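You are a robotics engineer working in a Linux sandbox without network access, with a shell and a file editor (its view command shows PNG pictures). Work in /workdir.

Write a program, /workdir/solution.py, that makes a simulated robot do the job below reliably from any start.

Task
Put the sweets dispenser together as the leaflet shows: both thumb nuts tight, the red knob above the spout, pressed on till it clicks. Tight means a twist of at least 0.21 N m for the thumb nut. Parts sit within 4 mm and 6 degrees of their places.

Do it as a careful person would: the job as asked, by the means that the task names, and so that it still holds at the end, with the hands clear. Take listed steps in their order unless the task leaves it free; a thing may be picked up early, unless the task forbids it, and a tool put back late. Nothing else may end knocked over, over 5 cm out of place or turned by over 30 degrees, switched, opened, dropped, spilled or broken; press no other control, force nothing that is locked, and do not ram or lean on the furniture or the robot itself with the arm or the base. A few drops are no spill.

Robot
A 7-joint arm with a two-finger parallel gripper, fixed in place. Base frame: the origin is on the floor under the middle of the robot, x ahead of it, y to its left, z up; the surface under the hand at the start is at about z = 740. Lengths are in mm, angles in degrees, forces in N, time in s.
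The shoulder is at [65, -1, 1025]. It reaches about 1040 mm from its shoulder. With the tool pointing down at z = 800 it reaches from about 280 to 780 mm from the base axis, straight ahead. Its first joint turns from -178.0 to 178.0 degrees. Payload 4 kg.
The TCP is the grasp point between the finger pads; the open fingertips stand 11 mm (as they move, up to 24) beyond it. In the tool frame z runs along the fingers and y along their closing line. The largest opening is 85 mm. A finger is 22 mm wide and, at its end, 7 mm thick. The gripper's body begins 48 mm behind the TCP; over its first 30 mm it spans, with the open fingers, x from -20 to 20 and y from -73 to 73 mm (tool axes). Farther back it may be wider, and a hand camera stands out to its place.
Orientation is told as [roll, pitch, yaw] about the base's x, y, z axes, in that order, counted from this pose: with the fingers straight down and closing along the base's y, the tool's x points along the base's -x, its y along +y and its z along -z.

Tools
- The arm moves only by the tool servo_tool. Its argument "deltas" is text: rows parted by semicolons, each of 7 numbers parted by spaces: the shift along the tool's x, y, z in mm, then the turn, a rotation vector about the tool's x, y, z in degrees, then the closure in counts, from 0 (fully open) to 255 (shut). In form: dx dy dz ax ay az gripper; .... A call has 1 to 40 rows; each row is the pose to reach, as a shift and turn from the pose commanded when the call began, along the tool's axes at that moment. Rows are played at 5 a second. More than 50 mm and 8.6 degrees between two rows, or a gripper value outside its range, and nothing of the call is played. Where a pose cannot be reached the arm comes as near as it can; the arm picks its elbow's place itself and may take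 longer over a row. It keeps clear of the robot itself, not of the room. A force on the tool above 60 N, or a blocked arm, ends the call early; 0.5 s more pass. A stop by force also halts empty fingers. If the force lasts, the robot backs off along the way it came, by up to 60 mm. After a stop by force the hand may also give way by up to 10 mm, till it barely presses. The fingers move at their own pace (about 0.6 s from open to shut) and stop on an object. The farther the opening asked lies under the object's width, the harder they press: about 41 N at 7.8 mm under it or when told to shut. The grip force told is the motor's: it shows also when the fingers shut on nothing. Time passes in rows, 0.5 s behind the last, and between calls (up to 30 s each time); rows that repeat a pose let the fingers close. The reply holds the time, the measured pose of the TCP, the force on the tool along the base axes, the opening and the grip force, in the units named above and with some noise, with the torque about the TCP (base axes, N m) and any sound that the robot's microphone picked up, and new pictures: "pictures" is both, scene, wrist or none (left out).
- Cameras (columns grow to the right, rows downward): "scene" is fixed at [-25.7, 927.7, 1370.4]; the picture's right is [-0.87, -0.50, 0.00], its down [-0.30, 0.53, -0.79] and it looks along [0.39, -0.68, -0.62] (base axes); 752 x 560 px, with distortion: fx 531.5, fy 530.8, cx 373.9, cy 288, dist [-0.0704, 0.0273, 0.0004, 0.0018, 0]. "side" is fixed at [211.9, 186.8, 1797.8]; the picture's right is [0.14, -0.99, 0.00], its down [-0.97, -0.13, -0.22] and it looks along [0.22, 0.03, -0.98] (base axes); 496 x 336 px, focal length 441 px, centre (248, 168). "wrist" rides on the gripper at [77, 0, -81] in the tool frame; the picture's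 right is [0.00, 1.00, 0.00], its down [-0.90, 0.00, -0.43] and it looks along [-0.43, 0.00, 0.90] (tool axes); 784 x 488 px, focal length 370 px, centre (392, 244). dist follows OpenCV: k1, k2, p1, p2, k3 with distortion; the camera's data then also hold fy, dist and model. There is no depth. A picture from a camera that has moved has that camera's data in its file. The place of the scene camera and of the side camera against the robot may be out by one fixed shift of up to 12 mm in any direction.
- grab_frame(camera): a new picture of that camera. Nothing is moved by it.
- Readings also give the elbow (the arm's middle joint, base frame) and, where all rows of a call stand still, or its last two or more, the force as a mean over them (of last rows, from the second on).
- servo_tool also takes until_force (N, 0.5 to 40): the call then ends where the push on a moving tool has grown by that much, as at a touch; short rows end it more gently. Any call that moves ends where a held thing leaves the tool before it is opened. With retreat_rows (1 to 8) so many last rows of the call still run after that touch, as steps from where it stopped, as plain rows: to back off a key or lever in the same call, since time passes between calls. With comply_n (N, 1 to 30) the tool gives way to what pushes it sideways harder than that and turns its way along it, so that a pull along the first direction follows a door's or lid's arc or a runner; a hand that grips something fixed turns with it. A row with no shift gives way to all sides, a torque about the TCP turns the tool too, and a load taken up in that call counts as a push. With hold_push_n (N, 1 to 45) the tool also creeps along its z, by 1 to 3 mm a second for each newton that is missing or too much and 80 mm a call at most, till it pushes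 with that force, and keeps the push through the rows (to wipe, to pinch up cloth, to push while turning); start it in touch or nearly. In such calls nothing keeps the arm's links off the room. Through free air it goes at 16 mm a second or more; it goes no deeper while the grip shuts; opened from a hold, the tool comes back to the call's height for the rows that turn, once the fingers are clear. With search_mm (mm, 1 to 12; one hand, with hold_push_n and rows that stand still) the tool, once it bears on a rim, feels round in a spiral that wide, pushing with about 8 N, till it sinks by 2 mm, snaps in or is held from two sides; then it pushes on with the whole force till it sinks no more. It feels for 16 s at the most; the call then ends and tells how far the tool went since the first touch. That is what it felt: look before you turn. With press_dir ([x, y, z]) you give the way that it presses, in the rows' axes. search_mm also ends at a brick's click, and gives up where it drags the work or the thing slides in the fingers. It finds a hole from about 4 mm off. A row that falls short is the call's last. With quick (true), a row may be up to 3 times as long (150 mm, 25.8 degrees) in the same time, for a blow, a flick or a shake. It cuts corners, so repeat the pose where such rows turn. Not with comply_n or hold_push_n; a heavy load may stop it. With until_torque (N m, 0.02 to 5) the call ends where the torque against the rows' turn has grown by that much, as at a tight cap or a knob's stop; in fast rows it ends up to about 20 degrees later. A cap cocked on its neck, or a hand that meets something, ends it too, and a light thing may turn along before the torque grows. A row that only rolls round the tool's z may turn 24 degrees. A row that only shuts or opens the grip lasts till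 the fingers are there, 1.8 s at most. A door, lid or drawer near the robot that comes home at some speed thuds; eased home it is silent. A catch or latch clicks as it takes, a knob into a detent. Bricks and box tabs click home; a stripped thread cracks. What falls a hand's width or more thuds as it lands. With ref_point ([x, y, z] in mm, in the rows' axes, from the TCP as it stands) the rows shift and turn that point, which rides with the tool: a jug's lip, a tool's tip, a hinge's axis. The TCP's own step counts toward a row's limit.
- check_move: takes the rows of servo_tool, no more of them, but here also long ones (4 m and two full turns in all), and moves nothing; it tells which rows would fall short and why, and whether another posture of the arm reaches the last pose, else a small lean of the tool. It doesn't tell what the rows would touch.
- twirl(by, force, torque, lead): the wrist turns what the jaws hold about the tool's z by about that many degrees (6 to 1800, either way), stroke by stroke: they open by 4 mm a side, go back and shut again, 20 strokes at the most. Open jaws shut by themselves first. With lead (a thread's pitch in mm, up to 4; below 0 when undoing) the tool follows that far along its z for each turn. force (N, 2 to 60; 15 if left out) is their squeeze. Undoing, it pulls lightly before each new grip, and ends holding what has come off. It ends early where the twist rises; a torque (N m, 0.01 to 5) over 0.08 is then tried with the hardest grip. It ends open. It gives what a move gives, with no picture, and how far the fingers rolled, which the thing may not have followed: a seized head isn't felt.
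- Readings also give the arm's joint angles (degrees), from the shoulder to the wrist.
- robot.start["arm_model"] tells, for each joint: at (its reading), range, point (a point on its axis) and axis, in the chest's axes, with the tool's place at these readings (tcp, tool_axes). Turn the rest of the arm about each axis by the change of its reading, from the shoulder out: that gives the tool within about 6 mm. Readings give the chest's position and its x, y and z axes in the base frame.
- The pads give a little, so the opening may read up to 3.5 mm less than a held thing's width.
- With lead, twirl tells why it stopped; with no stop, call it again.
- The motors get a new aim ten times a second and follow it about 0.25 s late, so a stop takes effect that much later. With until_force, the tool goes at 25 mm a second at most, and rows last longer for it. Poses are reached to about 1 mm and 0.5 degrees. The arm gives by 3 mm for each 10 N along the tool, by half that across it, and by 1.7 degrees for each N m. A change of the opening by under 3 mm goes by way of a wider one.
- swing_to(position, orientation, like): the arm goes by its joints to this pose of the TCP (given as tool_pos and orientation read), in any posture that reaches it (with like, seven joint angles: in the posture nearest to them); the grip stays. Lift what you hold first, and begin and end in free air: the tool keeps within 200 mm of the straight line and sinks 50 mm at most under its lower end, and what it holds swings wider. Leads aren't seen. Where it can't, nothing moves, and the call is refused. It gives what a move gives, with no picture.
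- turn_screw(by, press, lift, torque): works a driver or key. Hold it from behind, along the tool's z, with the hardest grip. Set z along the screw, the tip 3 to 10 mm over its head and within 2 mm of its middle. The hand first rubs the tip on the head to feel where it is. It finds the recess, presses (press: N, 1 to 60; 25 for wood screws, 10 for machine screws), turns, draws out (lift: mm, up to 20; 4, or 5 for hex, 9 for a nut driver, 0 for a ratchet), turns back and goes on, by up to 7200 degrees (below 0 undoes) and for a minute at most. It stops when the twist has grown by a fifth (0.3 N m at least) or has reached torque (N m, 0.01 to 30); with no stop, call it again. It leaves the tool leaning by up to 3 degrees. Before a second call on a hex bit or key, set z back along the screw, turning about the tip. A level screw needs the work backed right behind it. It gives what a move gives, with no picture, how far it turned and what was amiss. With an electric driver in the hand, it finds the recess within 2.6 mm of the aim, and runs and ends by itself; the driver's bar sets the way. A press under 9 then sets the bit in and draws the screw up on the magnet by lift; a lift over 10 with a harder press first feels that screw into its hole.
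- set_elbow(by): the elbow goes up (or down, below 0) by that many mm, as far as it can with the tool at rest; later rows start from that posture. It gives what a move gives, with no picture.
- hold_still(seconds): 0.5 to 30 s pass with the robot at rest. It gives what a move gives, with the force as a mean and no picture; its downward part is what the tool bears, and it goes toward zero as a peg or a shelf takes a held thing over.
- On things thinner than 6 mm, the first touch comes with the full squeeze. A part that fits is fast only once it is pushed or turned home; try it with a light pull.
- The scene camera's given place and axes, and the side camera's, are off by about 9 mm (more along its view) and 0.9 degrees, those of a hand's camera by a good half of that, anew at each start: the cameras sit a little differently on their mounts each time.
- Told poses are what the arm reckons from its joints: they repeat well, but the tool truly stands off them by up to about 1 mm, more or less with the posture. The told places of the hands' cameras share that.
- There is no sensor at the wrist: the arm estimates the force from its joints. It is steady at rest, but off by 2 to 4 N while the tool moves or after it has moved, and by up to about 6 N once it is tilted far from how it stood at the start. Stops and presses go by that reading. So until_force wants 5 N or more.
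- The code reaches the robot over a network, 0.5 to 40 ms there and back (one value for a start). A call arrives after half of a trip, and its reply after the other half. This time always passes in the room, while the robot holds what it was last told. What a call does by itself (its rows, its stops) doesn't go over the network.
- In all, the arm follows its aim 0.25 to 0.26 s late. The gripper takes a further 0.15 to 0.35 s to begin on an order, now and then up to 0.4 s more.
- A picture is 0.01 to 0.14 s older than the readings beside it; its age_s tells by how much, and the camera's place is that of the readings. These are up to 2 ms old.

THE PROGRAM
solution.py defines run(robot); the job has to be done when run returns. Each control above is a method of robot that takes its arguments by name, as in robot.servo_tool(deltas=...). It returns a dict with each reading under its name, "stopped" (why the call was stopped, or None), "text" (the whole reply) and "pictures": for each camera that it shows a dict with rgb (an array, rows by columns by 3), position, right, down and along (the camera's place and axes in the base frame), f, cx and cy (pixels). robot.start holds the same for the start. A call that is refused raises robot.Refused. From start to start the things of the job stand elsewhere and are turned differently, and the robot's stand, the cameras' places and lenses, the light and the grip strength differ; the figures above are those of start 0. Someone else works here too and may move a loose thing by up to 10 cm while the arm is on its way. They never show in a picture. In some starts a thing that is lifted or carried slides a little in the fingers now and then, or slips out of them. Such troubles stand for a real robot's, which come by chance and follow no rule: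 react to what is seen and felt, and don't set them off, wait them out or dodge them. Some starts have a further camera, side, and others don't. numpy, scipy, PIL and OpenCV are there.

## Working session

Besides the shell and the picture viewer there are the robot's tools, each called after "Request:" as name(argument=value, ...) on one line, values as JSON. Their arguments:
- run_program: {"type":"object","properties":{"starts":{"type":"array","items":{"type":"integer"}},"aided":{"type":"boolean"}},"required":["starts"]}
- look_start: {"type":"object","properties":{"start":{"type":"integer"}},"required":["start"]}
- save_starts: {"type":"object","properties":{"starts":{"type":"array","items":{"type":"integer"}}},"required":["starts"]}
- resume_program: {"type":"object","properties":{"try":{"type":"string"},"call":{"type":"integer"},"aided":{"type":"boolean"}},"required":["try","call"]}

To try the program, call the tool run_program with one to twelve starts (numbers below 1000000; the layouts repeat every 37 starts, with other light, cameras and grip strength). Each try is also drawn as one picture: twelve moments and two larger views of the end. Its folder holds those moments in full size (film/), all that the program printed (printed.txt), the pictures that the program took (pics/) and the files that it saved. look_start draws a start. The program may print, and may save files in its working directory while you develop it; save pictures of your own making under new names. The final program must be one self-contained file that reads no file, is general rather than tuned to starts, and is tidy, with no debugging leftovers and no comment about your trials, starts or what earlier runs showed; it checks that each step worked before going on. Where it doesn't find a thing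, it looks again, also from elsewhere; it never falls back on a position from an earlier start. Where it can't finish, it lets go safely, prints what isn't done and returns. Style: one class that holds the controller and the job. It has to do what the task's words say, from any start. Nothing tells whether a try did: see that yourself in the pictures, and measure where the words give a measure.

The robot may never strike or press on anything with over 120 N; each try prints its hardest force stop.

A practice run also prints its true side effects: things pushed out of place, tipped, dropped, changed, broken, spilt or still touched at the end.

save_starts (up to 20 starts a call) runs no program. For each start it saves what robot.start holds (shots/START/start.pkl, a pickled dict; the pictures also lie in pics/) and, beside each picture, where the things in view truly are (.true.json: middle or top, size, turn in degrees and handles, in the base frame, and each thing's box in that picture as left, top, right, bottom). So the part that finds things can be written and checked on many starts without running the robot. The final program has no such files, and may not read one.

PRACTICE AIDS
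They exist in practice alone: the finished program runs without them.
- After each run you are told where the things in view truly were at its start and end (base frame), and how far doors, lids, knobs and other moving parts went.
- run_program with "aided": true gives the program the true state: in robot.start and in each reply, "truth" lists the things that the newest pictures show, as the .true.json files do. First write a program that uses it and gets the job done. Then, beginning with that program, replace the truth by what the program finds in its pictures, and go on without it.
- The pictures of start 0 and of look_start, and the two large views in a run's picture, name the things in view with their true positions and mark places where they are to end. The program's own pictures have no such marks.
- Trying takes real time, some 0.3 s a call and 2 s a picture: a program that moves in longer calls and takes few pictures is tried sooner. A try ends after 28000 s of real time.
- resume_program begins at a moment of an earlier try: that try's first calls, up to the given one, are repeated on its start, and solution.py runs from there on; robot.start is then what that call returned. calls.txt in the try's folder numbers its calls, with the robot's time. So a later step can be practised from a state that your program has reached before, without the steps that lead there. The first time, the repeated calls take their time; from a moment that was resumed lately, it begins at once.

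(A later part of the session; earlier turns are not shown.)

View /workdir/dev/m.png

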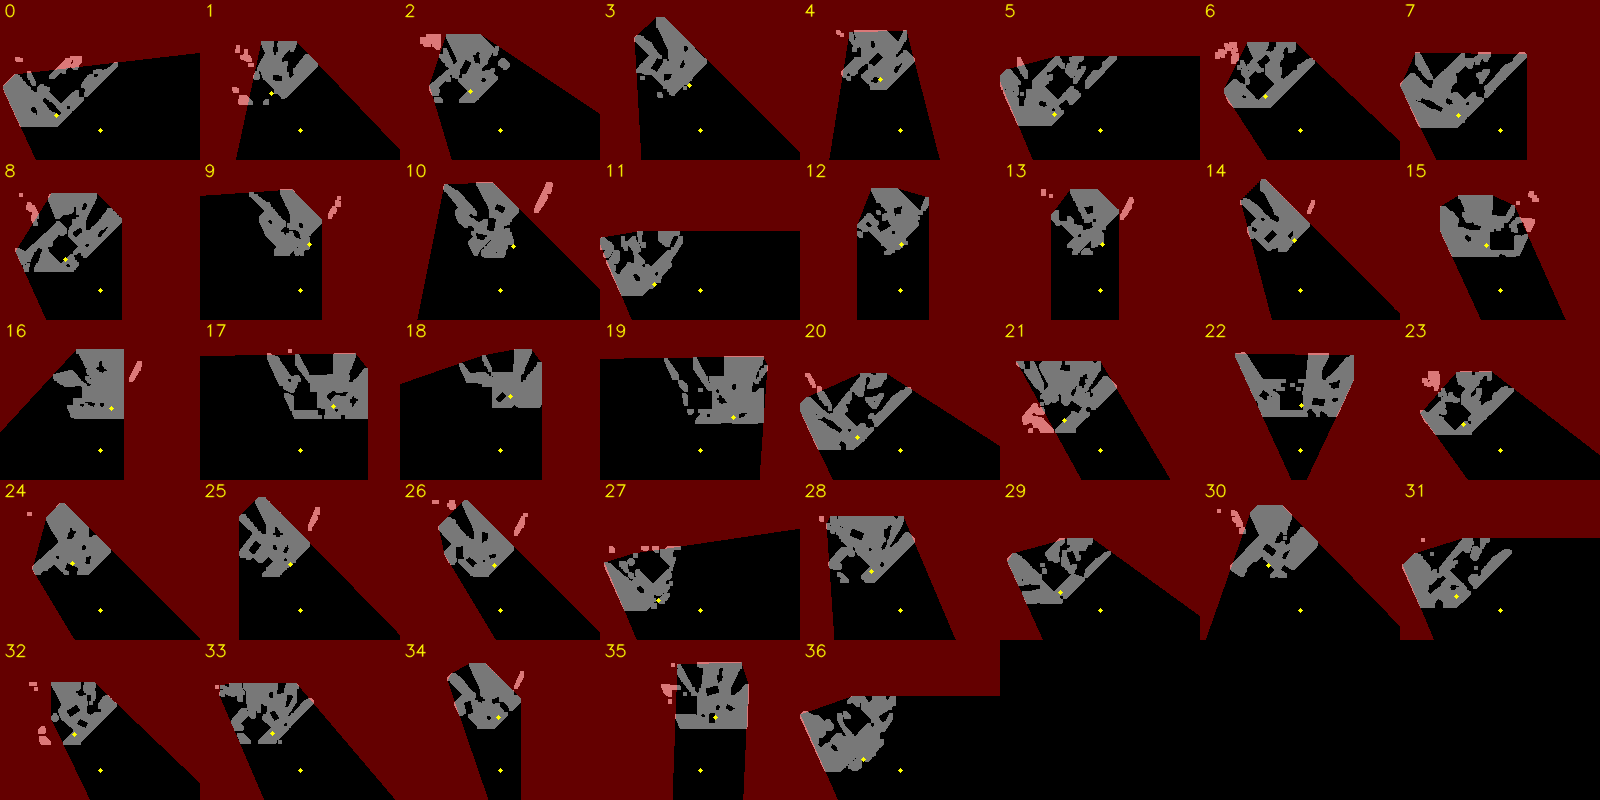

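```bash
cd /workdir; ls; ls dev dev/src; wc -l dev/src/*.py
```

```text
dev
pics
runs
shots
solution.py
start0
dev:
a.png
b0.png
b1.png
b2.png
base.py
build.py
core.py
e1.py
e2.py
e3.py
e4.py
e5.py
g1.py
g2.py
g3.py
g4.py
g5.py
g6.pkl
g6.py
g7.py
geo.py
harness.py
js.py
kin.py
lay.py
ld.py
m.png
m1.png
m1.py
m10.py
m2.py
m3.py
m4.py
m5.py
m6.py
m7.py
m8.py
m9.py
mont.py
mount9.npy
ortho.py
reach.py
sheet.py
sheet0.png
sheet12.png
sheet24.png
sheet36.png
src
src_ctx2
stat.py
t.py
t2.py
t3.py
tri.py
v1.py
vis.py

dev/src:
p1.py
p1b.py
p2.py
p3.py
p4.py
p4b.py
p5.py
  306 dev/src/p1.py
   71 dev/src/p1b.py
  101 dev/src/p2.py
  262 dev/src/p3.py
   75 dev/src/p4.py
   32 dev/src/p4b.py
  166 dev/src/p5.py
 1013 total
```

```bash
cd /workdir; cat dev/src/p1.py dev/src/p1b.py
```

```text
"""Put the sweets dispenser together with a 7-joint arm and its wrist camera.

Every part has a model of convex solids.  The models' edges are fitted to the
pictures to find the parts, on the table and in the fingers; their solids keep
the hand clear of things.  Lengths are in mm and angles in degrees; a pose is a
4 x 4 matrix.
"""
import math
from functools import lru_cache
from itertools import product
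from types import SimpleNamespace as Record

import cv2
import numpy as np
from numpy.linalg import inv, norm
from scipy.spatial import ConvexHull
from scipy.spatial.transform import Rotation

X, Y, Z = np.eye(3)
DOWN = np.diag([-1.0, 1.0, -1.0])       # the tool's axes at orientation [0, 0, 0]
TABLE = 740.0
OPEN = 85.2                             # the largest opening of the fingers
CAMERA = np.array([[0, -0.9031, -0.4295, 77],   # the wrist camera's pose in the tool frame
                   [1, 0, 0, 0], [0, -0.4295, 0.9031, -81], [0, 0, 0, 1]])


# ---------------------------------------------------------------- poses

def rot(vector):
    return Rotation.from_rotvec(vector, degrees=True).as_matrix()


def rotvec(matrix):
    return Rotation.from_matrix(matrix).as_rotvec(degrees=True)


def unit(vectors):
    return vectors / np.maximum(norm(vectors, axis=-1, keepdims=True), 1e-12)


def wrap(angle, period=360):
    return (angle + period / 2) % period - period / 2


def pose(place=(0, 0, 0), axes=np.eye(3)):
    matrix = np.eye(4)
    matrix[:3, :3], matrix[:3, 3] = axes, place
    return matrix


def turn(vector):
    return pose(axes=rot(vector))


def shifted(frame, shift, vector=(0, 0, 0)):
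    """The pose moved, and turned about its own origin, along the outer axes."""
    return pose(frame[:3, 3] + shift, rot(vector) @ frame[:3, :3])


def apply(frame, points):
    return np.asarray(points, float) @ frame[:3, :3].T + frame[:3, 3]


def apart(a, b):
    """The distance and the angle between two poses."""
    return norm(a[:3, 3] - b[:3, 3]), norm(rotvec(a[:3, :3].T @ b[:3, :3]))


def between(a, b, step=40.0, angle=7.0):
    """Evenly spaced poses on the straight way from a to b, without a."""
    shift, vector = b[:3, 3] - a[:3, 3], rotvec(b[:3, :3] @ a[:3, :3].T)
    count = max(1, math.ceil(max(norm(shift) / step, norm(vector) / angle)))
    return [shifted(a, shift * i / count, vector * i / count) for i in range(1, count + 1)]


def bearing(vector):
    return math.degrees(math.atan2(vector[1], vector[0]))


def slant(vector):
    """The angle between a unit vector and the upward vertical."""
    return math.degrees(math.acos(max(-1, min(1, vector[2]))))


def lean_and_yaw(tool):
    """Split the tool's orientation into a yaw with the fingers down, followed by a lean."""
    axis = np.cross(-Z, tool[:3, 2])
    lean = unit(axis) * math.degrees(math.atan2(norm(axis), -tool[2, 2]))
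    return lean, bearing((rot(-lean) @ tool[:3, :3] @ DOWN)[:, 0])


# ---------------------------------------------------------------- solids

def box(x0, x1, y0, y1, z0, z1):
    return np.array(list(product((x0, x1), (y0, y1), (z0, z1))), float)


def level(outline, height, axis=2):
    return np.insert(np.array(outline, float), axis, height, axis=1)


def prism(outline, low, high, axis=2):
    return np.vstack([level(outline, low, axis), level(outline, high, axis)])


def circle(radius, x=0.0, corners=24):
    angles = np.arange(corners) * 2 * np.pi / corners
    return np.c_[x + radius * np.cos(angles), radius * np.sin(angles)]


def rectangle(x, y):
    return np.array([[-x, -y], [x, -y], [x, y], [-x, y]], float)


def rounded(x, y, radius):
    arc = circle(radius)[:7] + [x - radius, y - radius]
    return np.vstack([arc, arc[::-1] * [-1, 1], -arc, arc[::-1] * [1, -1]])


def mirrored(*solids, axis=0):
    return [s * np.where(np.arange(3) == axis, sign, 1) for s in solids for sign in (1, -1)]


def walls(x, y, thickness, low, high):
    return (mirrored(box(x - thickness, x, -y, y, low, high))
            + mirrored(box(-x, x, y - thickness, y, low, high), axis=1))


def body(solids):
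    """The face planes of convex solids, and where each solid's planes begin."""
    planes = [np.unique(ConvexHull(s).equations.round(5), axis=0) for s in solids]
    return np.vstack(planes), np.cumsum([0] + [len(p) for p in planes[:-1]])


def outside(solid_body, points):
    """How far the points lie outside the body at least; below zero they are inside."""
    planes, first = solid_body
    return np.maximum.reduceat(points @ planes[:, :3].T + planes[:, 3], first, axis=1).min(1)


def hidden(solid_body, points, eye):
    """Which points the body hides from the eye."""
    planes, first = solid_body
    a, b = points @ planes[:, :3].T + planes[:, 3], planes[:, :3] @ eye + planes[:, 3]
    cut = a / np.where(np.abs(a - b) < 1e-9, 1e-9, a - b)
    enter = np.maximum.reduceat(np.where(a > 0, np.where(b > 0, 2, cut), 0), first, axis=1)
    leave = np.minimum.reduceat(np.where((a <= 0) & (b > 0), cut, 1), first, axis=1)
    return (enter < leave).any(1)


def dotted(a, b, gap, *more):
    """Rows of a point and the direction along the line from a to b, each followed by more."""
    count = max(1, round(norm(b - a) / gap))
    return [np.r_[(a + (b - a) * (i + 0.5) / count, unit(b - a)) + more] for i in range(count)]


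def edge_rows(solids, gap):
    """Points along the solids' edges, with the direction and the two faces' normals."""
    rows = []
    for solid in solids:
        hull = ConvexHull(solid)
        for face, side in product(range(len(hull.simplices)), range(3)):
            other = hull.neighbors[face, side]
            normals = hull.equations[face, :3], hull.equations[other, :3]
            if other > face and normals[0] @ normals[1] < 0.9999:
                rows += dotted(*solid[np.delete(hull.simplices[face], side)], gap, *normals)
    return np.array(rows)


def shape(solids, lines=(), plain=(), clear=(), bulk=None, gap=2.5):
    """A model: solids with edges, drawn lines, solids without edges and see-through solids.

    The hand keeps clear of all these solids or, if it is given, of the bulk.
    """
    opaque, whole = body([*solids, *plain]), bulk or [*solids, *plain, *clear]
    rows = edge_rows(solids, gap)
    rows = rows[np.sort(np.unique(rows[:, :3].round(1), axis=0, return_index=True)[1])]
    points, along, left, right = np.split(rows, 4, axis=1)
    angles = (np.arange(24)[:, None, None] + 0.37) * np.pi / 12
    ring = np.cos(angles) * left + np.sin(angles) * np.cross(along, left)
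    free = np.array([outside(opaque, points + 0.2 * ray) > 1e-3 for ray in ring])
    smooth = (left * right).sum(1) > 0.93       # such an edge shows only as an outline
    rows = np.c_[points, along, unit((ring * free[..., None]).sum(0)),
                 rows[:, 6:] * smooth[:, None]]
    rows = list(rows[free.any(0) & (smooth | (np.abs(free.sum(0) - 12) > 1))])
    for line in lines:
        for a, b in zip(line, np.roll(line, 1, 0)):
            rows += dotted(a, b, gap, Z, np.zeros(6))
    points, along, out, left, right = np.split(np.array(rows), 5, axis=1)
    rim = np.vstack([edge_rows(whole, 3 * gap)[:, :3], *whole])
    rim = rim[np.unique((rim / 3).round(), axis=0, return_index=True)[1]]
    middle = (rim.min(0) + rim.max(0)) / 2
    return Record(points=points, along=along, out=out, left=left, right=right, opaque=opaque,
                  solids=[*solids, *plain], whole=body(whole), rim=rim, middle=middle,
                  radius=norm(rim - middle, axis=1).max())


def room(shape_a, pose_a, shape_b, pose_b):
    """How much room there is between two posed shapes at least."""
    frame = inv(pose_b) @ pose_a
    rough = outside(shape_b.whole, apply(frame, [shape_a.middle]))[0] - shape_a.radius
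    if rough > 60:
        return rough
    return min(outside(shape_b.whole, apply(frame, shape_a.rim)).min(),
               outside(shape_a.whole, apply(inv(frame), shape_b.rim)).min())


# ---------------------------------------------------------------- the hand and the things

def fingertip(opening):
    """How far the fingertips stand beyond the TCP."""
    return math.sqrt(57.5 ** 2 - (37 - (OPEN - opening) / 2) ** 2) - 33.5


@lru_cache(maxsize=None)
def hand_shape(opening):
    """The gripper with its camera and the wrist, in the tool frame."""
    y, tip, share = opening / 2, fingertip(opening), opening / OPEN
    knuckle = -64 - 24 * share
    pad = box(-11, 11, y, y + 7.5, tip - 38, tip)
    back = box(-8, 8, y + 7, y + 14.5, tip - 38, tip - 4)
    finger = np.vstack([box(-12, 12, y + 6, y + 16, tip - 40, tip - 32),
                        box(-14, 14, y + 16, y + 31, tip - 58, tip - 46)])
    links = np.vstack([box(-19.5, 19.5, y + 18, y + 31, tip - 58, tip - 45),
                       box(-19.5, 19.5, 7, 63 + 10 * share, knuckle - 7, knuckle + 7),
                       box(-19.5, 19.5, 7, 37, -95, -70)])
    mounts = [box(62, 102, -20, 20, -115, -75), box(30, 85, -47, 47, -160, -110),
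              box(-62, -30, -18, 18, -125, -81)]
    wrist = [prism(circle(38, corners=12), -140, -78), prism(circle(49, corners=12), -360, -140)]
    return shape(mirrored(pad, axis=1), plain=mirrored(back, finger, links, axis=1),
                 clear=mounts + wrist, gap=4)


def stand_shape():
    """Origin on the table under the pocket, x along the posts, the spout towards -y."""
    return shape([box(-40, 40, -40, 40, 10.2, 70), *walls(40, 40, 8.5, 70, 78.9),
                  *[w - 98 * Y for w in walls(49.9, 30.4, 3.3, 10.2, 15.7)],
                  *mirrored(prism(circle(7.9, 97), 10.2, 123.3),
                            prism(circle(2.9, 97), 123.3, 134.2))],
                 lines=[level(rectangle(20, 20), 70), level(rectangle(113.2, 86.8) - [0, 43.8], 10.2)],
                 plain=[box(-115, 115, -132.5, 44.5, 0, 10.2), box(-22, 22, -71, -38, 38, 60)])


def dish_shape():
    return shape([prism(rounded(44.7, 25.2, 9.2), 2.7, 21.2)],
                 lines=[level(rounded(43.5, 24, 8), 21.2)], plain=[box(-40, 40, -21, 21, 0, 3)],
                 bulk=[*walls(45, 25.5, 2, 0, 21.2), box(-45, 45, -25.5, 25.5, 0, 2.5)])


def housing_shape():
    """The slots for the wheel's shaft are in the walls at +y and -y."""
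    side = prism([[25, 0], [29, 0], [29, 53], [27, 53], [25, 49.8]], -29, 29, 1)
    cheek = prism([[4.5, 0], [25, 0], [25, 53], [7.8, 53], [4.5, 46.7]], 25, 29, 1)
    sill = box(-5.5, 5.5, 25, 29, 0, 25.5)
    return shape(mirrored(side, *mirrored(cheek, axis=1)) + mirrored(sill, axis=1), gap=2)


def wheel_shape():
    """Origin amid the paddles, one of them upright, the long end of the shaft towards -y."""
    half = np.array([[21, -20.5], [21, 20.5], [18, 23.5], [-18, 23.5]])
    blade = prism(np.vstack([half, -half]), -1.55, 1.55)
    shaft = np.vstack([prism(circle(4), -50.2, 33, 1), prism(circle(2.5), -52.2, -50.2, 1)])
    return shape([blade @ rot(angle * Y) for angle in (30, 90, 150)] + [shaft], gap=1.5)


def hopper_shape():
    return shape(walls(29, 29, 3, 0, 12)
                 + mirrored(box(29, 109.9, -20, 20, 0, 4.8), box(43, 52, -12, 12, 40, 45)),
                 lines=[*mirrored(level(circle(3.75, 97, 16), 4.8)),
                        level(rectangle(54.8, 28.7), 114), level(rectangle(52.5, 26.4), 114)],
                 clear=[box(-55, 55, -29, 29, 12, 39), *walls(55, 29, 2.5, 39, 114.6)])


def baffle_shape():
    roof = prism([[-20, 0], [20, 0], [20, 2.6], [0, 16], [-20, 2.6]], -24.5, 24.5, 1)
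    return shape([roof, box(-50.5, 50.5, -5, 5, 0, 6), prism(circle(3.7), 5, 39.5),
                  box(-6.6, 6.6, -11.6, 11.6, 38.5, 59.7)], gap=2)


def lid_shape():
    return shape([box(-56.7, 56.7, -30.6, 30.6, 9, 11.7), *walls(41, 7.2, 3.5, 11.7, 27.9)],
                 plain=[box(-51, 51, -25, 25, 0, 9)], gap=2)


def nut_shape():
    return shape([prism(circle(13), 3.3, 14.8)], lines=[level(circle(3.1, corners=12), 14.8)],
                 plain=[prism(circle(10, corners=12), 0, 3.3)])


def knob_shape():
    """The bore opens at z = 0."""
    return shape([prism(circle(16.4), 0.2, 23.4)])


def ticket_shape():
    return shape([box(-35, 35, -1.55, 1.55, 0, 50)], gap=1.5)


def rest_shape():
    return shape(mirrored(box(-30, 30, 2.5, 18, 0, 16), axis=1), gap=1.5)


def easel_shape():
    """The leaflet leans back towards +y."""
    return shape([prism([[-96.5, 0], [96.5, 0], [96.5, 265]], -210, 210, 0)], gap=8)



def pinch(centre, axis, width, opening, depths, cost=0):
    """Grips from all round whose pads close along the axis, the tips so deep beyond the centre."""
    grips = []
    for side, lean, depth in product((1, -1), range(0, 360, 15), depths):
        ahead = rot(lean * axis) @ (-X if axis[2] else -Z)
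        tool = pose(centre + ahead * (depth - fingertip(width)),
                    np.c_[np.cross(side * axis, ahead), side * axis, ahead])
        grips.append(Record(tool=tool, width=width, opening=opening,
                            cost=cost + 4 * (depths[0] - depth)))
    return grips


def resting_poses(model, turns):
    """The different ways in which a model can lie on the table, the steadiest first."""
    planes = np.unique(ConvexHull(model.rim).equations.round(4), axis=0)
    centre = np.average([s.mean(0) for s in model.solids], 0,
                        [ConvexHull(s).volume for s in model.solids])
    heights = -(planes @ [*centre, 1])
    found = []
    for height, plane in sorted(zip(heights, planes), key=lambda pair: pair[0]):
        up = -plane[:3]
        if ((planes @ [*(centre - height * up), 1]).max() < 0.05
                and all(f[2, :3] @ spin[:3, :3] @ up < 0.96 for f in found for spin in turns)):
            side = unit(np.cross(Y if abs(up[1]) < 0.9 else Z, up))
            found.append(pose((TABLE - plane[3]) * Z, np.array([side, np.cross(up, side), up])))
    return found


def catalogue():
    """The things, the parts among them in the leaflet's order.

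    turns leave a thing's shape as it is; seat is a part's place in the stand's frame, way_in the
    length of its last straight way there, and base the thing that receives it.
    """
    def thing(name, model, colour, turns=180 * Z, seat=np.eye(4), way_in=0, base='stand', grips=()):
        grips = [g for g in grips
                 if all(room(hand_shape(g.opening), g.tool @ pose(-back * Z), model, np.eye(4)) > 1.5
                        for back in (0, 15, 40))]
        turns = [turn(i * turns) for i in range(round(360 / norm(turns)))]
        return name, Record(name=name, shape=model, colour=colour, turns=turns, seat=seat,
                            way_in=way_in, base=base, grips=grips, pose=None, done=False)

    nut_grips = pinch(9.5 * Z, Y, 27.5, 46, (4.5, 1, -2))
    return dict([
        thing('stand', stand_shape(), 'any', 360 * Z),
        thing('leaflet', easel_shape(), 'any', 360 * Z),
        thing('rest', rest_shape(), 'any'),
        thing('dish', dish_shape(), 'any', seat=pose([0, -98, 10.2]), way_in=6,
              grips=pinch([0, -24.5, 15], Y, 2, 22, (7, 3, -1))
              + pinch([44, 0, 15], X, 2, 22, (7, 3, -1), 40) + pinch(12 * Z, Y, 51, 70, (6, 0), 60)),
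        thing('housing', housing_shape(), 'any', seat=pose(70 * Z), way_in=9,
              grips=pinch(36 * Z, X, 58, 78, (12, 4)) + pinch(36 * Z, Y, 58, 78, (12, 4), 10)),
        thing('wheel', wheel_shape(), 'blue', 60 * Y, pose(99.5 * Z), 45, 'housing',
              pinch(16 * Z, X, 3, 11, (4.5, 2, 0))),
        thing('hopper', hopper_shape(), 'red', seat=pose(123.3 * Z), way_in=12,
              grips=pinch(100 * Z, Y, 58, 80, (15, 8))
              + pinch([53.7, 0, 104], X, 2.5, 24, (16, 8, 0), 60)),
        thing('left nut', nut_shape(), 'yellow', 30 * Z, pose([-97, 0, 128.1]), 7, grips=nut_grips),
        thing('right nut', nut_shape(), 'yellow', 30 * Z, pose([97, 0, 128.1], rot(180 * Z)), 7,
              grips=nut_grips),
        thing('knob', knob_shape(), 'red', 30 * Z, pose([0, -35, 99.5], rot(90 * X)), 19, 'wheel',
              pinch(13 * Z, Y, 33, 52, (9, 5, 1))),
        thing('baffle', baffle_shape(), 'yellow', seat=pose(168.3 * Z), way_in=71, base='hopper',
              grips=pinch(50 * Z, X, 13.4, 34, (10, 5, 0)) + pinch(50 * Z, Y, 23.8, 40, (10, 5, 0), 30)
              + pinch(8 * Z, Y, 49, 68, (5, 0), 80)),
        thing('lid', lid_shape(), 'red', seat=pose(230.3 * Z), way_in=9, base='hopper',
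              grips=pinch(21 * Z, Y, 14.6, 36, (7, 3, -1)) + pinch(10 * Z, Y, 61.5, 80, (8, 3), 80)),
        thing('ticket', ticket_shape(), 'any', seat=pose(242.3 * Z), way_in=17, base='lid',
              grips=pinch(38 * Z, Y, 3, 26, (11, 6, 0)))])
```

```bash
cd /workdir; cat dev/src/p2.py dev/src/p3.py
```

```text
# ---------------------------------------------------------------- pictures

def project(view, points):
    seen = apply(inv(view.camera), points)
    return seen[..., :2] / np.maximum(seen[..., 2:], 1) * view.focal + view.centre


def sample(image, pixels):
    """The image's values at the pixels; zero outside the image."""
    grid = pixels.reshape(len(pixels), -1, 2).astype(np.float32)
    values = cv2.remap(image, grid, None, cv2.INTER_LINEAR)
    return values.reshape(pixels.shape[:-1] + image.shape[2:])


def visible(view, model, frame, screens=(), border=6):
    """The indices of the model's edge points that the view shows; screens are (shape, pose)."""
    eye = view.camera[:3, 3]
    own_eye, points = apply(inv(frame), eye), apply(frame, model.points)
    rays, pixels = unit(own_eye - model.points), project(view, points)
    shown = ((rays * model.left).sum(1) * (rays * model.right).sum(1) <= 0)
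    shown &= np.abs((rays * model.along).sum(1)) < 0.95
    shown &= (points - eye) @ view.camera[:3, 2] > 20
    shown &= ((pixels > border) & (pixels < np.array(view.image.shape[1::-1]) - border)).all(1)
    index = np.flatnonzero(shown)
    for other, place in [(model, frame), *screens]:
        points = apply(inv(place) @ frame, model.points[index] + 0.4 * model.out[index])
        index = index[~hidden(other.opaque, points, apply(inv(place), eye))]
    return index


def match(view, points, along, reach):
    """Look for an edge within reach pixels across each edge point.

    Gives the offsets in pixels, their weights, and how each offset changes as its point moves.
    """
    pixels = project(view, points)
    tangent = unit(project(view, points + 0.1 * along) - pixels)
    normal = tangent[:, ::-1] * [1, -1]
    steps = np.arange(-reach - 1.5, reach + 1.6, 0.5)
    track = pixels[:, None] + steps[:, None] * normal[:, None]
    profile = sum(sample(view.image, track + k * tangent[:, None]) for k in (-1.5, 0, 1.5)) / 3
    slope, steps = norm(profile[:, 2:] - profile[:, :-2], axis=2), steps[2:-2]
    before, here, after = slope[:, :-2], slope[:, 1:-1], slope[:, 2:]
    merit = ((here >= before) & (here > after)) * np.minimum(here, 30)
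    merit *= np.exp(-0.5 * (steps / (0.6 * reach)) ** 2)
    best = np.arange(len(points)), merit.argmax(1)
    a, b, c = before[best], here[best], after[best]
    weight = np.clip((b - 3) / 12, 0, 1) * (merit[best] > 0)
    offset = np.where(weight > 0, steps[best[1]] + (a - c) / np.minimum(a - 2 * b + c, -1e-6) / 4, 0)
    seen, normal = apply(inv(view.camera), points), normal * view.focal
    change = np.c_[normal, -(normal * seen[:, :2]).sum(1) / seen[:, 2]] / seen[:, 2:]
    return offset, weight, change @ view.camera[:3, :3].T


def robust_step(rows, offsets, weights, scale, spread, done):
    """The least-squares step that outliers do not sway; spread and done describe the prior."""
    step = np.zeros(len(spread))
    for _ in range(5):
        weighted = rows.T * weights / (1 + ((offsets - rows @ step) / scale) ** 2) / (2 * scale) ** 2
        step = np.linalg.solve(weighted @ rows + np.diag(spread ** -2.0),
                               weighted @ offsets - done / spread ** 2)
    return step



def silhouette(view, model, frame, grow=4):
    """Where the model covers the picture, grown by some pixels."""
    mask = np.zeros(view.image.shape[:2], np.uint8)
    for solid in model.solids:
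        pixels = project(view, apply(frame, solid)).clip(-9000, 9000).round().astype(np.int32)
        cv2.fillConvexPoly(mask, cv2.convexHull(pixels), 1)
    return cv2.dilate(mask, np.ones((2 * grow + 1, 2 * grow + 1), np.uint8)) > 0


def colours(image):
    """How much each pixel is red, yellow, blue or, as 'any', unlike the green table."""
    logs = np.log(image + 8)
    tint = logs[..., ::2] - logs[..., 1:2]      # red and blue against green
    low, high = np.percentile(tint[::4, ::4, 0], (3, 12))
    tint -= np.median(tint[(tint[..., 0] >= low) & (tint[..., 0] <= high)], axis=0)
    grey = np.float32([0.18, 0.09])             # as seen from the table's tint
    pale, off = tint @ grey / (grey @ grey), np.abs(tint @ (grey[::-1] * [1, -1])) / (grey @ grey)
    plain = np.float32((pale < 0.6) & (off < 0.4))
    sheen = cv2.blur(plain * pale, (71, 71)) / (cv2.blur(plain, (71, 71)) + 0.02)
    maps = {'any': np.maximum(np.abs(pale - sheen) / (1 - sheen), off - 0.1) * 2.5 - 0.6}
    hue = np.degrees(np.arctan2(*(tint - grey).transpose(2, 0, 1)[::-1]))
    for name, middle, width in (('red', -15, 34), ('yellow', -76, 27), ('blue', 130, 35)):
        maps[name] = (norm(tint - grey, axis=2) - 0.15) * 6 * (np.abs(hue - middle) < width)
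    return {name: np.float32(values.clip(0, 1)) for name, values in maps.items()}


def footprint(model, frame, cell):
    """A pattern that counts the cells under the model for it, and those round them against it."""
    margin, half = max(2, round(model.radius / 8 / cell)), math.ceil(model.radius / cell)
    mask = np.zeros((2 * (half + margin) + 1,) * 2, np.uint8)
    for solid in model.solids:
        corners = (solid - model.middle) @ frame[1::-1, :3].T / cell + half + margin
        cv2.fillConvexPoly(mask, cv2.convexHull(np.int32(corners * 16)), 1, shift=4)
    ring = cv2.dilate(mask, np.ones((2 * margin + 1,) * 2, np.uint8)) - mask
    return np.float32(mask / mask.sum() - ring / ring.sum())

class Assembler:
    """The controller of the arm and the job that it does."""

    def __init__(self, robot):
        self.robot = robot
        self.closure = 0
        self.bias = np.zeros(3)     # what the camera's told place adds to the tool's told place
        self.note(robot.start)
        model, chest = robot.start['arm_model'], np.array(robot.start['chest axes']).T
        self.limits = np.array(model['range'])
        self.home = Record(joints=np.array(model['at']), tool=self.tool,
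                           axes=unit(np.array(model['axis']) @ chest.T),
                           points=np.array(model['point']) @ chest.T + robot.start['chest position'])
        points = self.home.points
        self.shoulder = np.r_[points[0, :2], points[1, 2]]
        self.upper_arm, self.forearm = norm(points[3] - points[1]), norm(points[5] - points[3])
        self.hand_length = norm(self.tool[:3, 3] - points[5])
        self.mount = np.eye(4)      # the wrist camera's true pose in its told frame
        self.things = catalogue()
        self.table = np.zeros((260, 260), np.uint8)     # the cells of 10 mm seen to be table top
        self.edges = np.zeros((0, 3))                   # the lines round these cells
        self.walls = np.zeros((0, 3))                   # those that the arm must stay within
        self.held = None            # the thing in the fingers
        self.hold = None            # its pose in the tool frame
        self.least = 0.0            # the opening under which the fingers are empty

    # ------------------------------------------------------------ kinematics

    def forward(self, joints):
        """For rows of joint angles: the tool's places and axes, the joints' axes and places."""
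        count = len(joints)
        axes, shift = np.tile(np.eye(3), (count, 1, 1)), np.zeros((count, 3))
        hinges, places = np.zeros((2, count, 7, 3))
        for i, (axis, point) in enumerate(zip(self.home.axes, self.home.points)):
            hinges[:, i], places[:, i] = axes @ axis, axes @ point + shift
            axes = axes @ rot((joints[:, i, None] - self.home.joints[i]) * axis)
            shift = places[:, i] - axes @ point
        return axes @ self.home.tool[:3, 3] + shift, axes @ self.home.tool[:3, :3], hinges, places

    def stretch(self, tool):
        """The vector from the shoulder to the wrist."""
        return tool[:3, 3] - self.hand_length * tool[:3, 2] - self.shoulder

    def posture(self, tool):
        """The cost and the joint angles of the best posture for a tool pose; inf if it has none."""
        a, b, stretch = self.upper_arm, self.forearm, self.stretch(tool)
        length = norm(stretch)
        if not 245 < length < a + b - 4:
            return math.inf, None
        swivels = np.array([0, -20, 20, -40, 40, -60, 60])
        ahead, swivel = stretch / length, np.radians(swivels)[:, None]
        up, rise = unit(Z - ahead * ahead[2]), math.acos((a * a + length ** 2 - b * b) / (2 * a * length))
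        upper = math.cos(rise) * ahead + math.sin(rise) * (np.cos(swivel) * up
                                                           + np.sin(swivel) * np.cross(ahead, up))
        fore = (stretch - a * upper) / b
        hinge = unit(np.cross(upper, fore))

        def euler(m):
            angles = np.degrees(np.c_[np.arctan2(m[:, 1, 2], m[:, 0, 2]),
                                      np.arccos(np.clip(m[:, 2, 2], -1, 1)),
                                      np.arctan2(m[:, 2, 1], -m[:, 2, 0])])
            return angles, angles * [1, -1, 1] + [180, 0, 180]

        shoulder = euler(np.stack([np.cross(hinge, upper), hinge, upper], 2))
        wrist = euler(np.stack([np.cross(hinge, fore), hinge, fore], 1) @ tool[:3, :3] @ rot(180 * Z))
        elbow = np.degrees(np.arccos((upper * fore).sum(1)))
        joints = wrap(np.vstack([np.c_[s * [1, 1, -1], elbow, w * [-1, 1, -1]]
                                 for s in shoulder for w in wrist]))
        for _ in range(5):
            place, axes, hinges, places = self.forward(joints)
            error = np.c_[(tool[:3, 3] - place) / 300,
                          np.radians(rotvec(tool[:3, :3] @ axes.transpose(0, 2, 1)))]
            rates = np.concatenate([np.cross(hinges, place[:, None] - places) / 300, hinges], 2)
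            damped = rates.transpose(0, 2, 1) @ rates + 1e-4 * np.eye(6)
            joints = wrap(joints + np.degrees(rates @ np.linalg.solve(damped, error[..., None]))[..., 0])
        play = np.minimum(joints - self.limits[:, 0], self.limits[:, 1] - joints)
        cost = (np.tile(np.abs(swivels), 4) + (np.maximum(0, 25 - play) ** 2).sum(1) / 10
                + 0.3 * np.abs(joints[:, 4]) + 0.2 * np.abs(joints[:, 2]) + 0.05 * np.abs(joints[:, 6]))
        cost[(play.min(1) < 4) | (norm(error, axis=1) > 0.01)
             | (self.wall_room(places[:, 3]) < 110)] = math.inf
        return cost.min(), joints[cost.argmin()]

    def within_reach(self, tool, longest):
        """The pose, moved level towards or away from the shoulder as far as the arm needs."""
        stretch = self.stretch(tool)
        span = [math.sqrt(max(length ** 2 - stretch[2] ** 2, 200 ** 2)) for length in (260, longest)]
        flat = stretch * [1, 1, 0]
        return shifted(tool, unit(flat) * np.clip(norm(flat), *span) - flat)

    # ------------------------------------------------------------ plain moves

    def note(self, reply):
        self.reply = reply
        axes = Rotation.from_euler('xyz', reply['orientation'], degrees=True).as_matrix()
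        self.tool = pose(reply['tool_pos'] + self.bias, axes @ DOWN)
        self.joints = np.array(reply['joint angles'], float)
        self.opening = float(np.clip(reply['gripper_width'], 0, OPEN))
        return reply

    def rows(self, poses, closures=None):
        steps = [inv(self.tool) @ p for p in poses]
        return '; '.join('%.2f %.2f %.2f %.3f %.3f %.3f %d' % (*s[:3, 3], *rotvec(s[:3, :3]), c)
                         for s, c in zip(steps, closures or [self.closure] * len(poses)))

    def play(self, poses, closures=None, **options):
        """Play one call's rows; True if it ran to its end."""
        reply = self.note(self.robot.servo_tool(deltas=self.rows(poses, closures), **options))
        if self.held and ('left the tool' in reply['text'] or self.opening < self.least):
            thing, self.held = self.held, None
            thing.pose = self.tool @ self.hold
            raise LookupError('the %s slipped out of the fingers' % thing.name)
        return not reply['stopped'] and 'out of reach' not in reply['text']

    def follow(self, path):
        """Go through the poses in free air; True if the last one was reached."""
        poses = [p for a, b in zip([self.tool, *path], path) for p in between(a, b)]
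        for first in range(0, len(poses), 18):
            part = poses[first:first + 18]
            if not self.play(between(self.tool, part[0]) + part[1:] + part[-1:]):
                return False
        return True

    def move(self, tool, exact=False):
        """Go straight to the pose; with exact, take out what error is left."""
        done = self.follow([tool])
        for _ in range(3 * (done and exact)):
            shift, angle = apart(self.tool, tool)
            if shift < 0.2 and angle < 0.12:
                break
            self.play([tool] * 2)
        return done

    def feel(self, tool, force=7, step=2.0):
        """Go slowly towards the pose till something is touched; True if nothing was."""
        while True:
            poses = between(self.tool, tool, step, 2)
            if not self.play(poses[:40], until_force=force):
                return False
            if len(poses) <= 40:
                return True

    def fingers(self, opening):
        self.closure = round(255 * (1 - min(opening, OPEN) / OPEN))
        self.play([self.tool] * 3)

    # ------------------------------------------------------------ moves that keep clear

    def hand(self, opening=None):
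        return hand_shape(round(self.opening if opening is None else opening))

    def placed(self, *but):
        """The things whose poses are known, without the held one and those named."""
        return [t for t in self.things.values()
                if t.pose is not None and all(t is not other for other in (self.held, *but))]

    def wall_room(self, points):
        return -(points[:, :2] @ self.walls[:, :2].T + self.walls[:, 2]).max(1, initial=-math.inf)

    def room_for(self, model, frame, things):
        """The room between a posed model and the table, what lies beyond it, and the things."""
        rim = apply(frame, model.rim)
        return min(rim[:, 2].min() - TABLE, self.wall_room(rim).min(),
                   *(room(model, frame, t.shape, t.pose) for t in things))

    def room_at(self, tool):
        """The room that the hand and what it holds have at a tool pose."""
        movers = [(self.hand(), tool)]
        if self.held:
            movers.append((self.held.shape, tool @ self.hold))
        return min(self.room_for(model, frame, self.placed()) for model, frame in movers)

    def route(self, goal, joints, height):
        """A way up to the height, round the base, and down to the goal."""
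        ends = []
        for tool, wrist in ((self.tool, self.joints[6]), (goal, joints[6])):
            (lean, yaw), side = lean_and_yaw(tool), bearing(tool[:3, 3] - self.shoulder)
            ends.append(np.r_[side, norm((tool[:3, 3] - self.shoulder)[:2]), max(height, tool[2, 3]),
                              wrist + wrap(yaw - side - 180 - wrist), rot(-side * Z) @ lean])
        a, b = ends
        span = np.abs(b - a) * [max(a[1], b[1]) / 57, 1, 1, 5, 5, 5, 5]
        level_way = np.linspace(a, b, 2 + int(norm(span) / 35))
        rise, fall = [np.linspace(end, np.r_[end[:2], tool[2, 3], end[3:]],
                                  1 + math.ceil((end[2] - tool[2, 3]) / 35))[1:]
                      for end, tool in ((a, self.tool), (b, goal))]
        longest = max(715, norm(self.stretch(self.tool)), norm(self.stretch(goal)))
        path = []
        for side, radius, z, spin, *lean in [*rise[::-1], *level_way, *fall][1:-1]:
            axes = rot(side * Z) @ rot(lean) @ rot((spin + 180) * Z) @ DOWN
            place = self.shoulder * [1, 1, 0] + rot(side * Z) @ [radius, 0, z]
            path.append(self.within_reach(pose(place, axes), longest))
        return path + [goal]

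    def clear(self, path, margin):
        """Whether the path keeps the margin; less will do near ends that have less room."""
        ends = [(tool, self.room_at(tool)) for tool in (self.tool, path[-1])]
        for tool in path:
            need = min(margin, *(gap - 3 + 0.15 * apart(tool, end)[0] for end, gap in ends))
            if self.room_at(tool) < need:
                return False
        return True

    def cruising_height(self, goal):
        """A height that clears the loose things, wherever someone may have put them."""
        if norm((goal - self.tool)[:2, 3]) < 50:
            return TABLE
        tops = [apply(t.pose, t.shape.rim)[:, 2].max() for t in self.placed() if t.grips and not t.done]
        hang = apply(self.hold, self.held.shape.rim)[:, 2].max() if self.held else 0
        return max(tops, default=TABLE) + 15 + max(hang, 25)

    def playable(self, path):
        """Whether the arm, choosing its elbow's place itself, gets along the path."""
        thinned = path[::-math.ceil(len(path) / 40)][::-1]
        return 'would fall short' not in self.robot.check_move(deltas=self.rows(thinned))

    def travel(self, goal, onward=()):
        """Go to the goal without touching anything, in a posture that also reaches onward."""
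        cost, joints = self.posture(goal)
        if cost == math.inf:
            raise RuntimeError('a pose is out of reach')
        for _ in range(3):
            heights = np.arange(self.cruising_height(goal), 1300, 25)
            routes = (self.route(goal, joints, height) for height in heights)
            path = next((p for p in routes if self.clear(p, 30)), None)
            if not (path and self.playable(path + list(onward))):
                path = self.swing_above(goal)
            if self.follow(path):
                return
            if self.reply['stopped']:
                raise RuntimeError('the move was stopped: %s' % self.reply['stopped'])
        raise RuntimeError('the arm does not get to a pose')

    def swing_above(self, goal):
        """Change the arm's posture high over the things; gives the way down to the goal."""
        for height in np.arange(950, 1350, 40):
            up, over = [self.within_reach(shifted(tool, max(0, height - tool[2, 3]) * Z), 700)
                        for tool in (self.tool, goal)]
            (_, first), (cost, last) = self.posture(up), self.posture(over)
            if cost == math.inf or not self.clear(between(self.tool, up), 20):
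                continue
            if self.way_free(self.joints, last, 40) or self.way_free(first, last, 70):
                self.move(up)
                if self.way_free(self.joints, last, 40) and self.swing(over, last):
                    return between(over, goal)
        raise RuntimeError('there is no free way for the arm')

    def way_free(self, first, last, margin):
        """Whether the hand keeps the margin while the joints go evenly from first to last."""
        if first is None:
            return False
        places, axes, _, _ = self.forward(np.linspace(first, last, 25))
        return all(self.room_at(pose(p, a)) > margin for p, a in zip(places, axes))

    def swing(self, tool, joints):
        angles = Rotation.from_matrix(tool[:3, :3] @ DOWN).as_euler('xyz', degrees=True)
        try:
            reply = self.robot.swing_to(position=tool[:3, 3].tolist(), orientation=angles.tolist(),
                                        like=joints.tolist())
        except self.robot.Refused:
            return False
        return not self.note(reply)['stopped']
```

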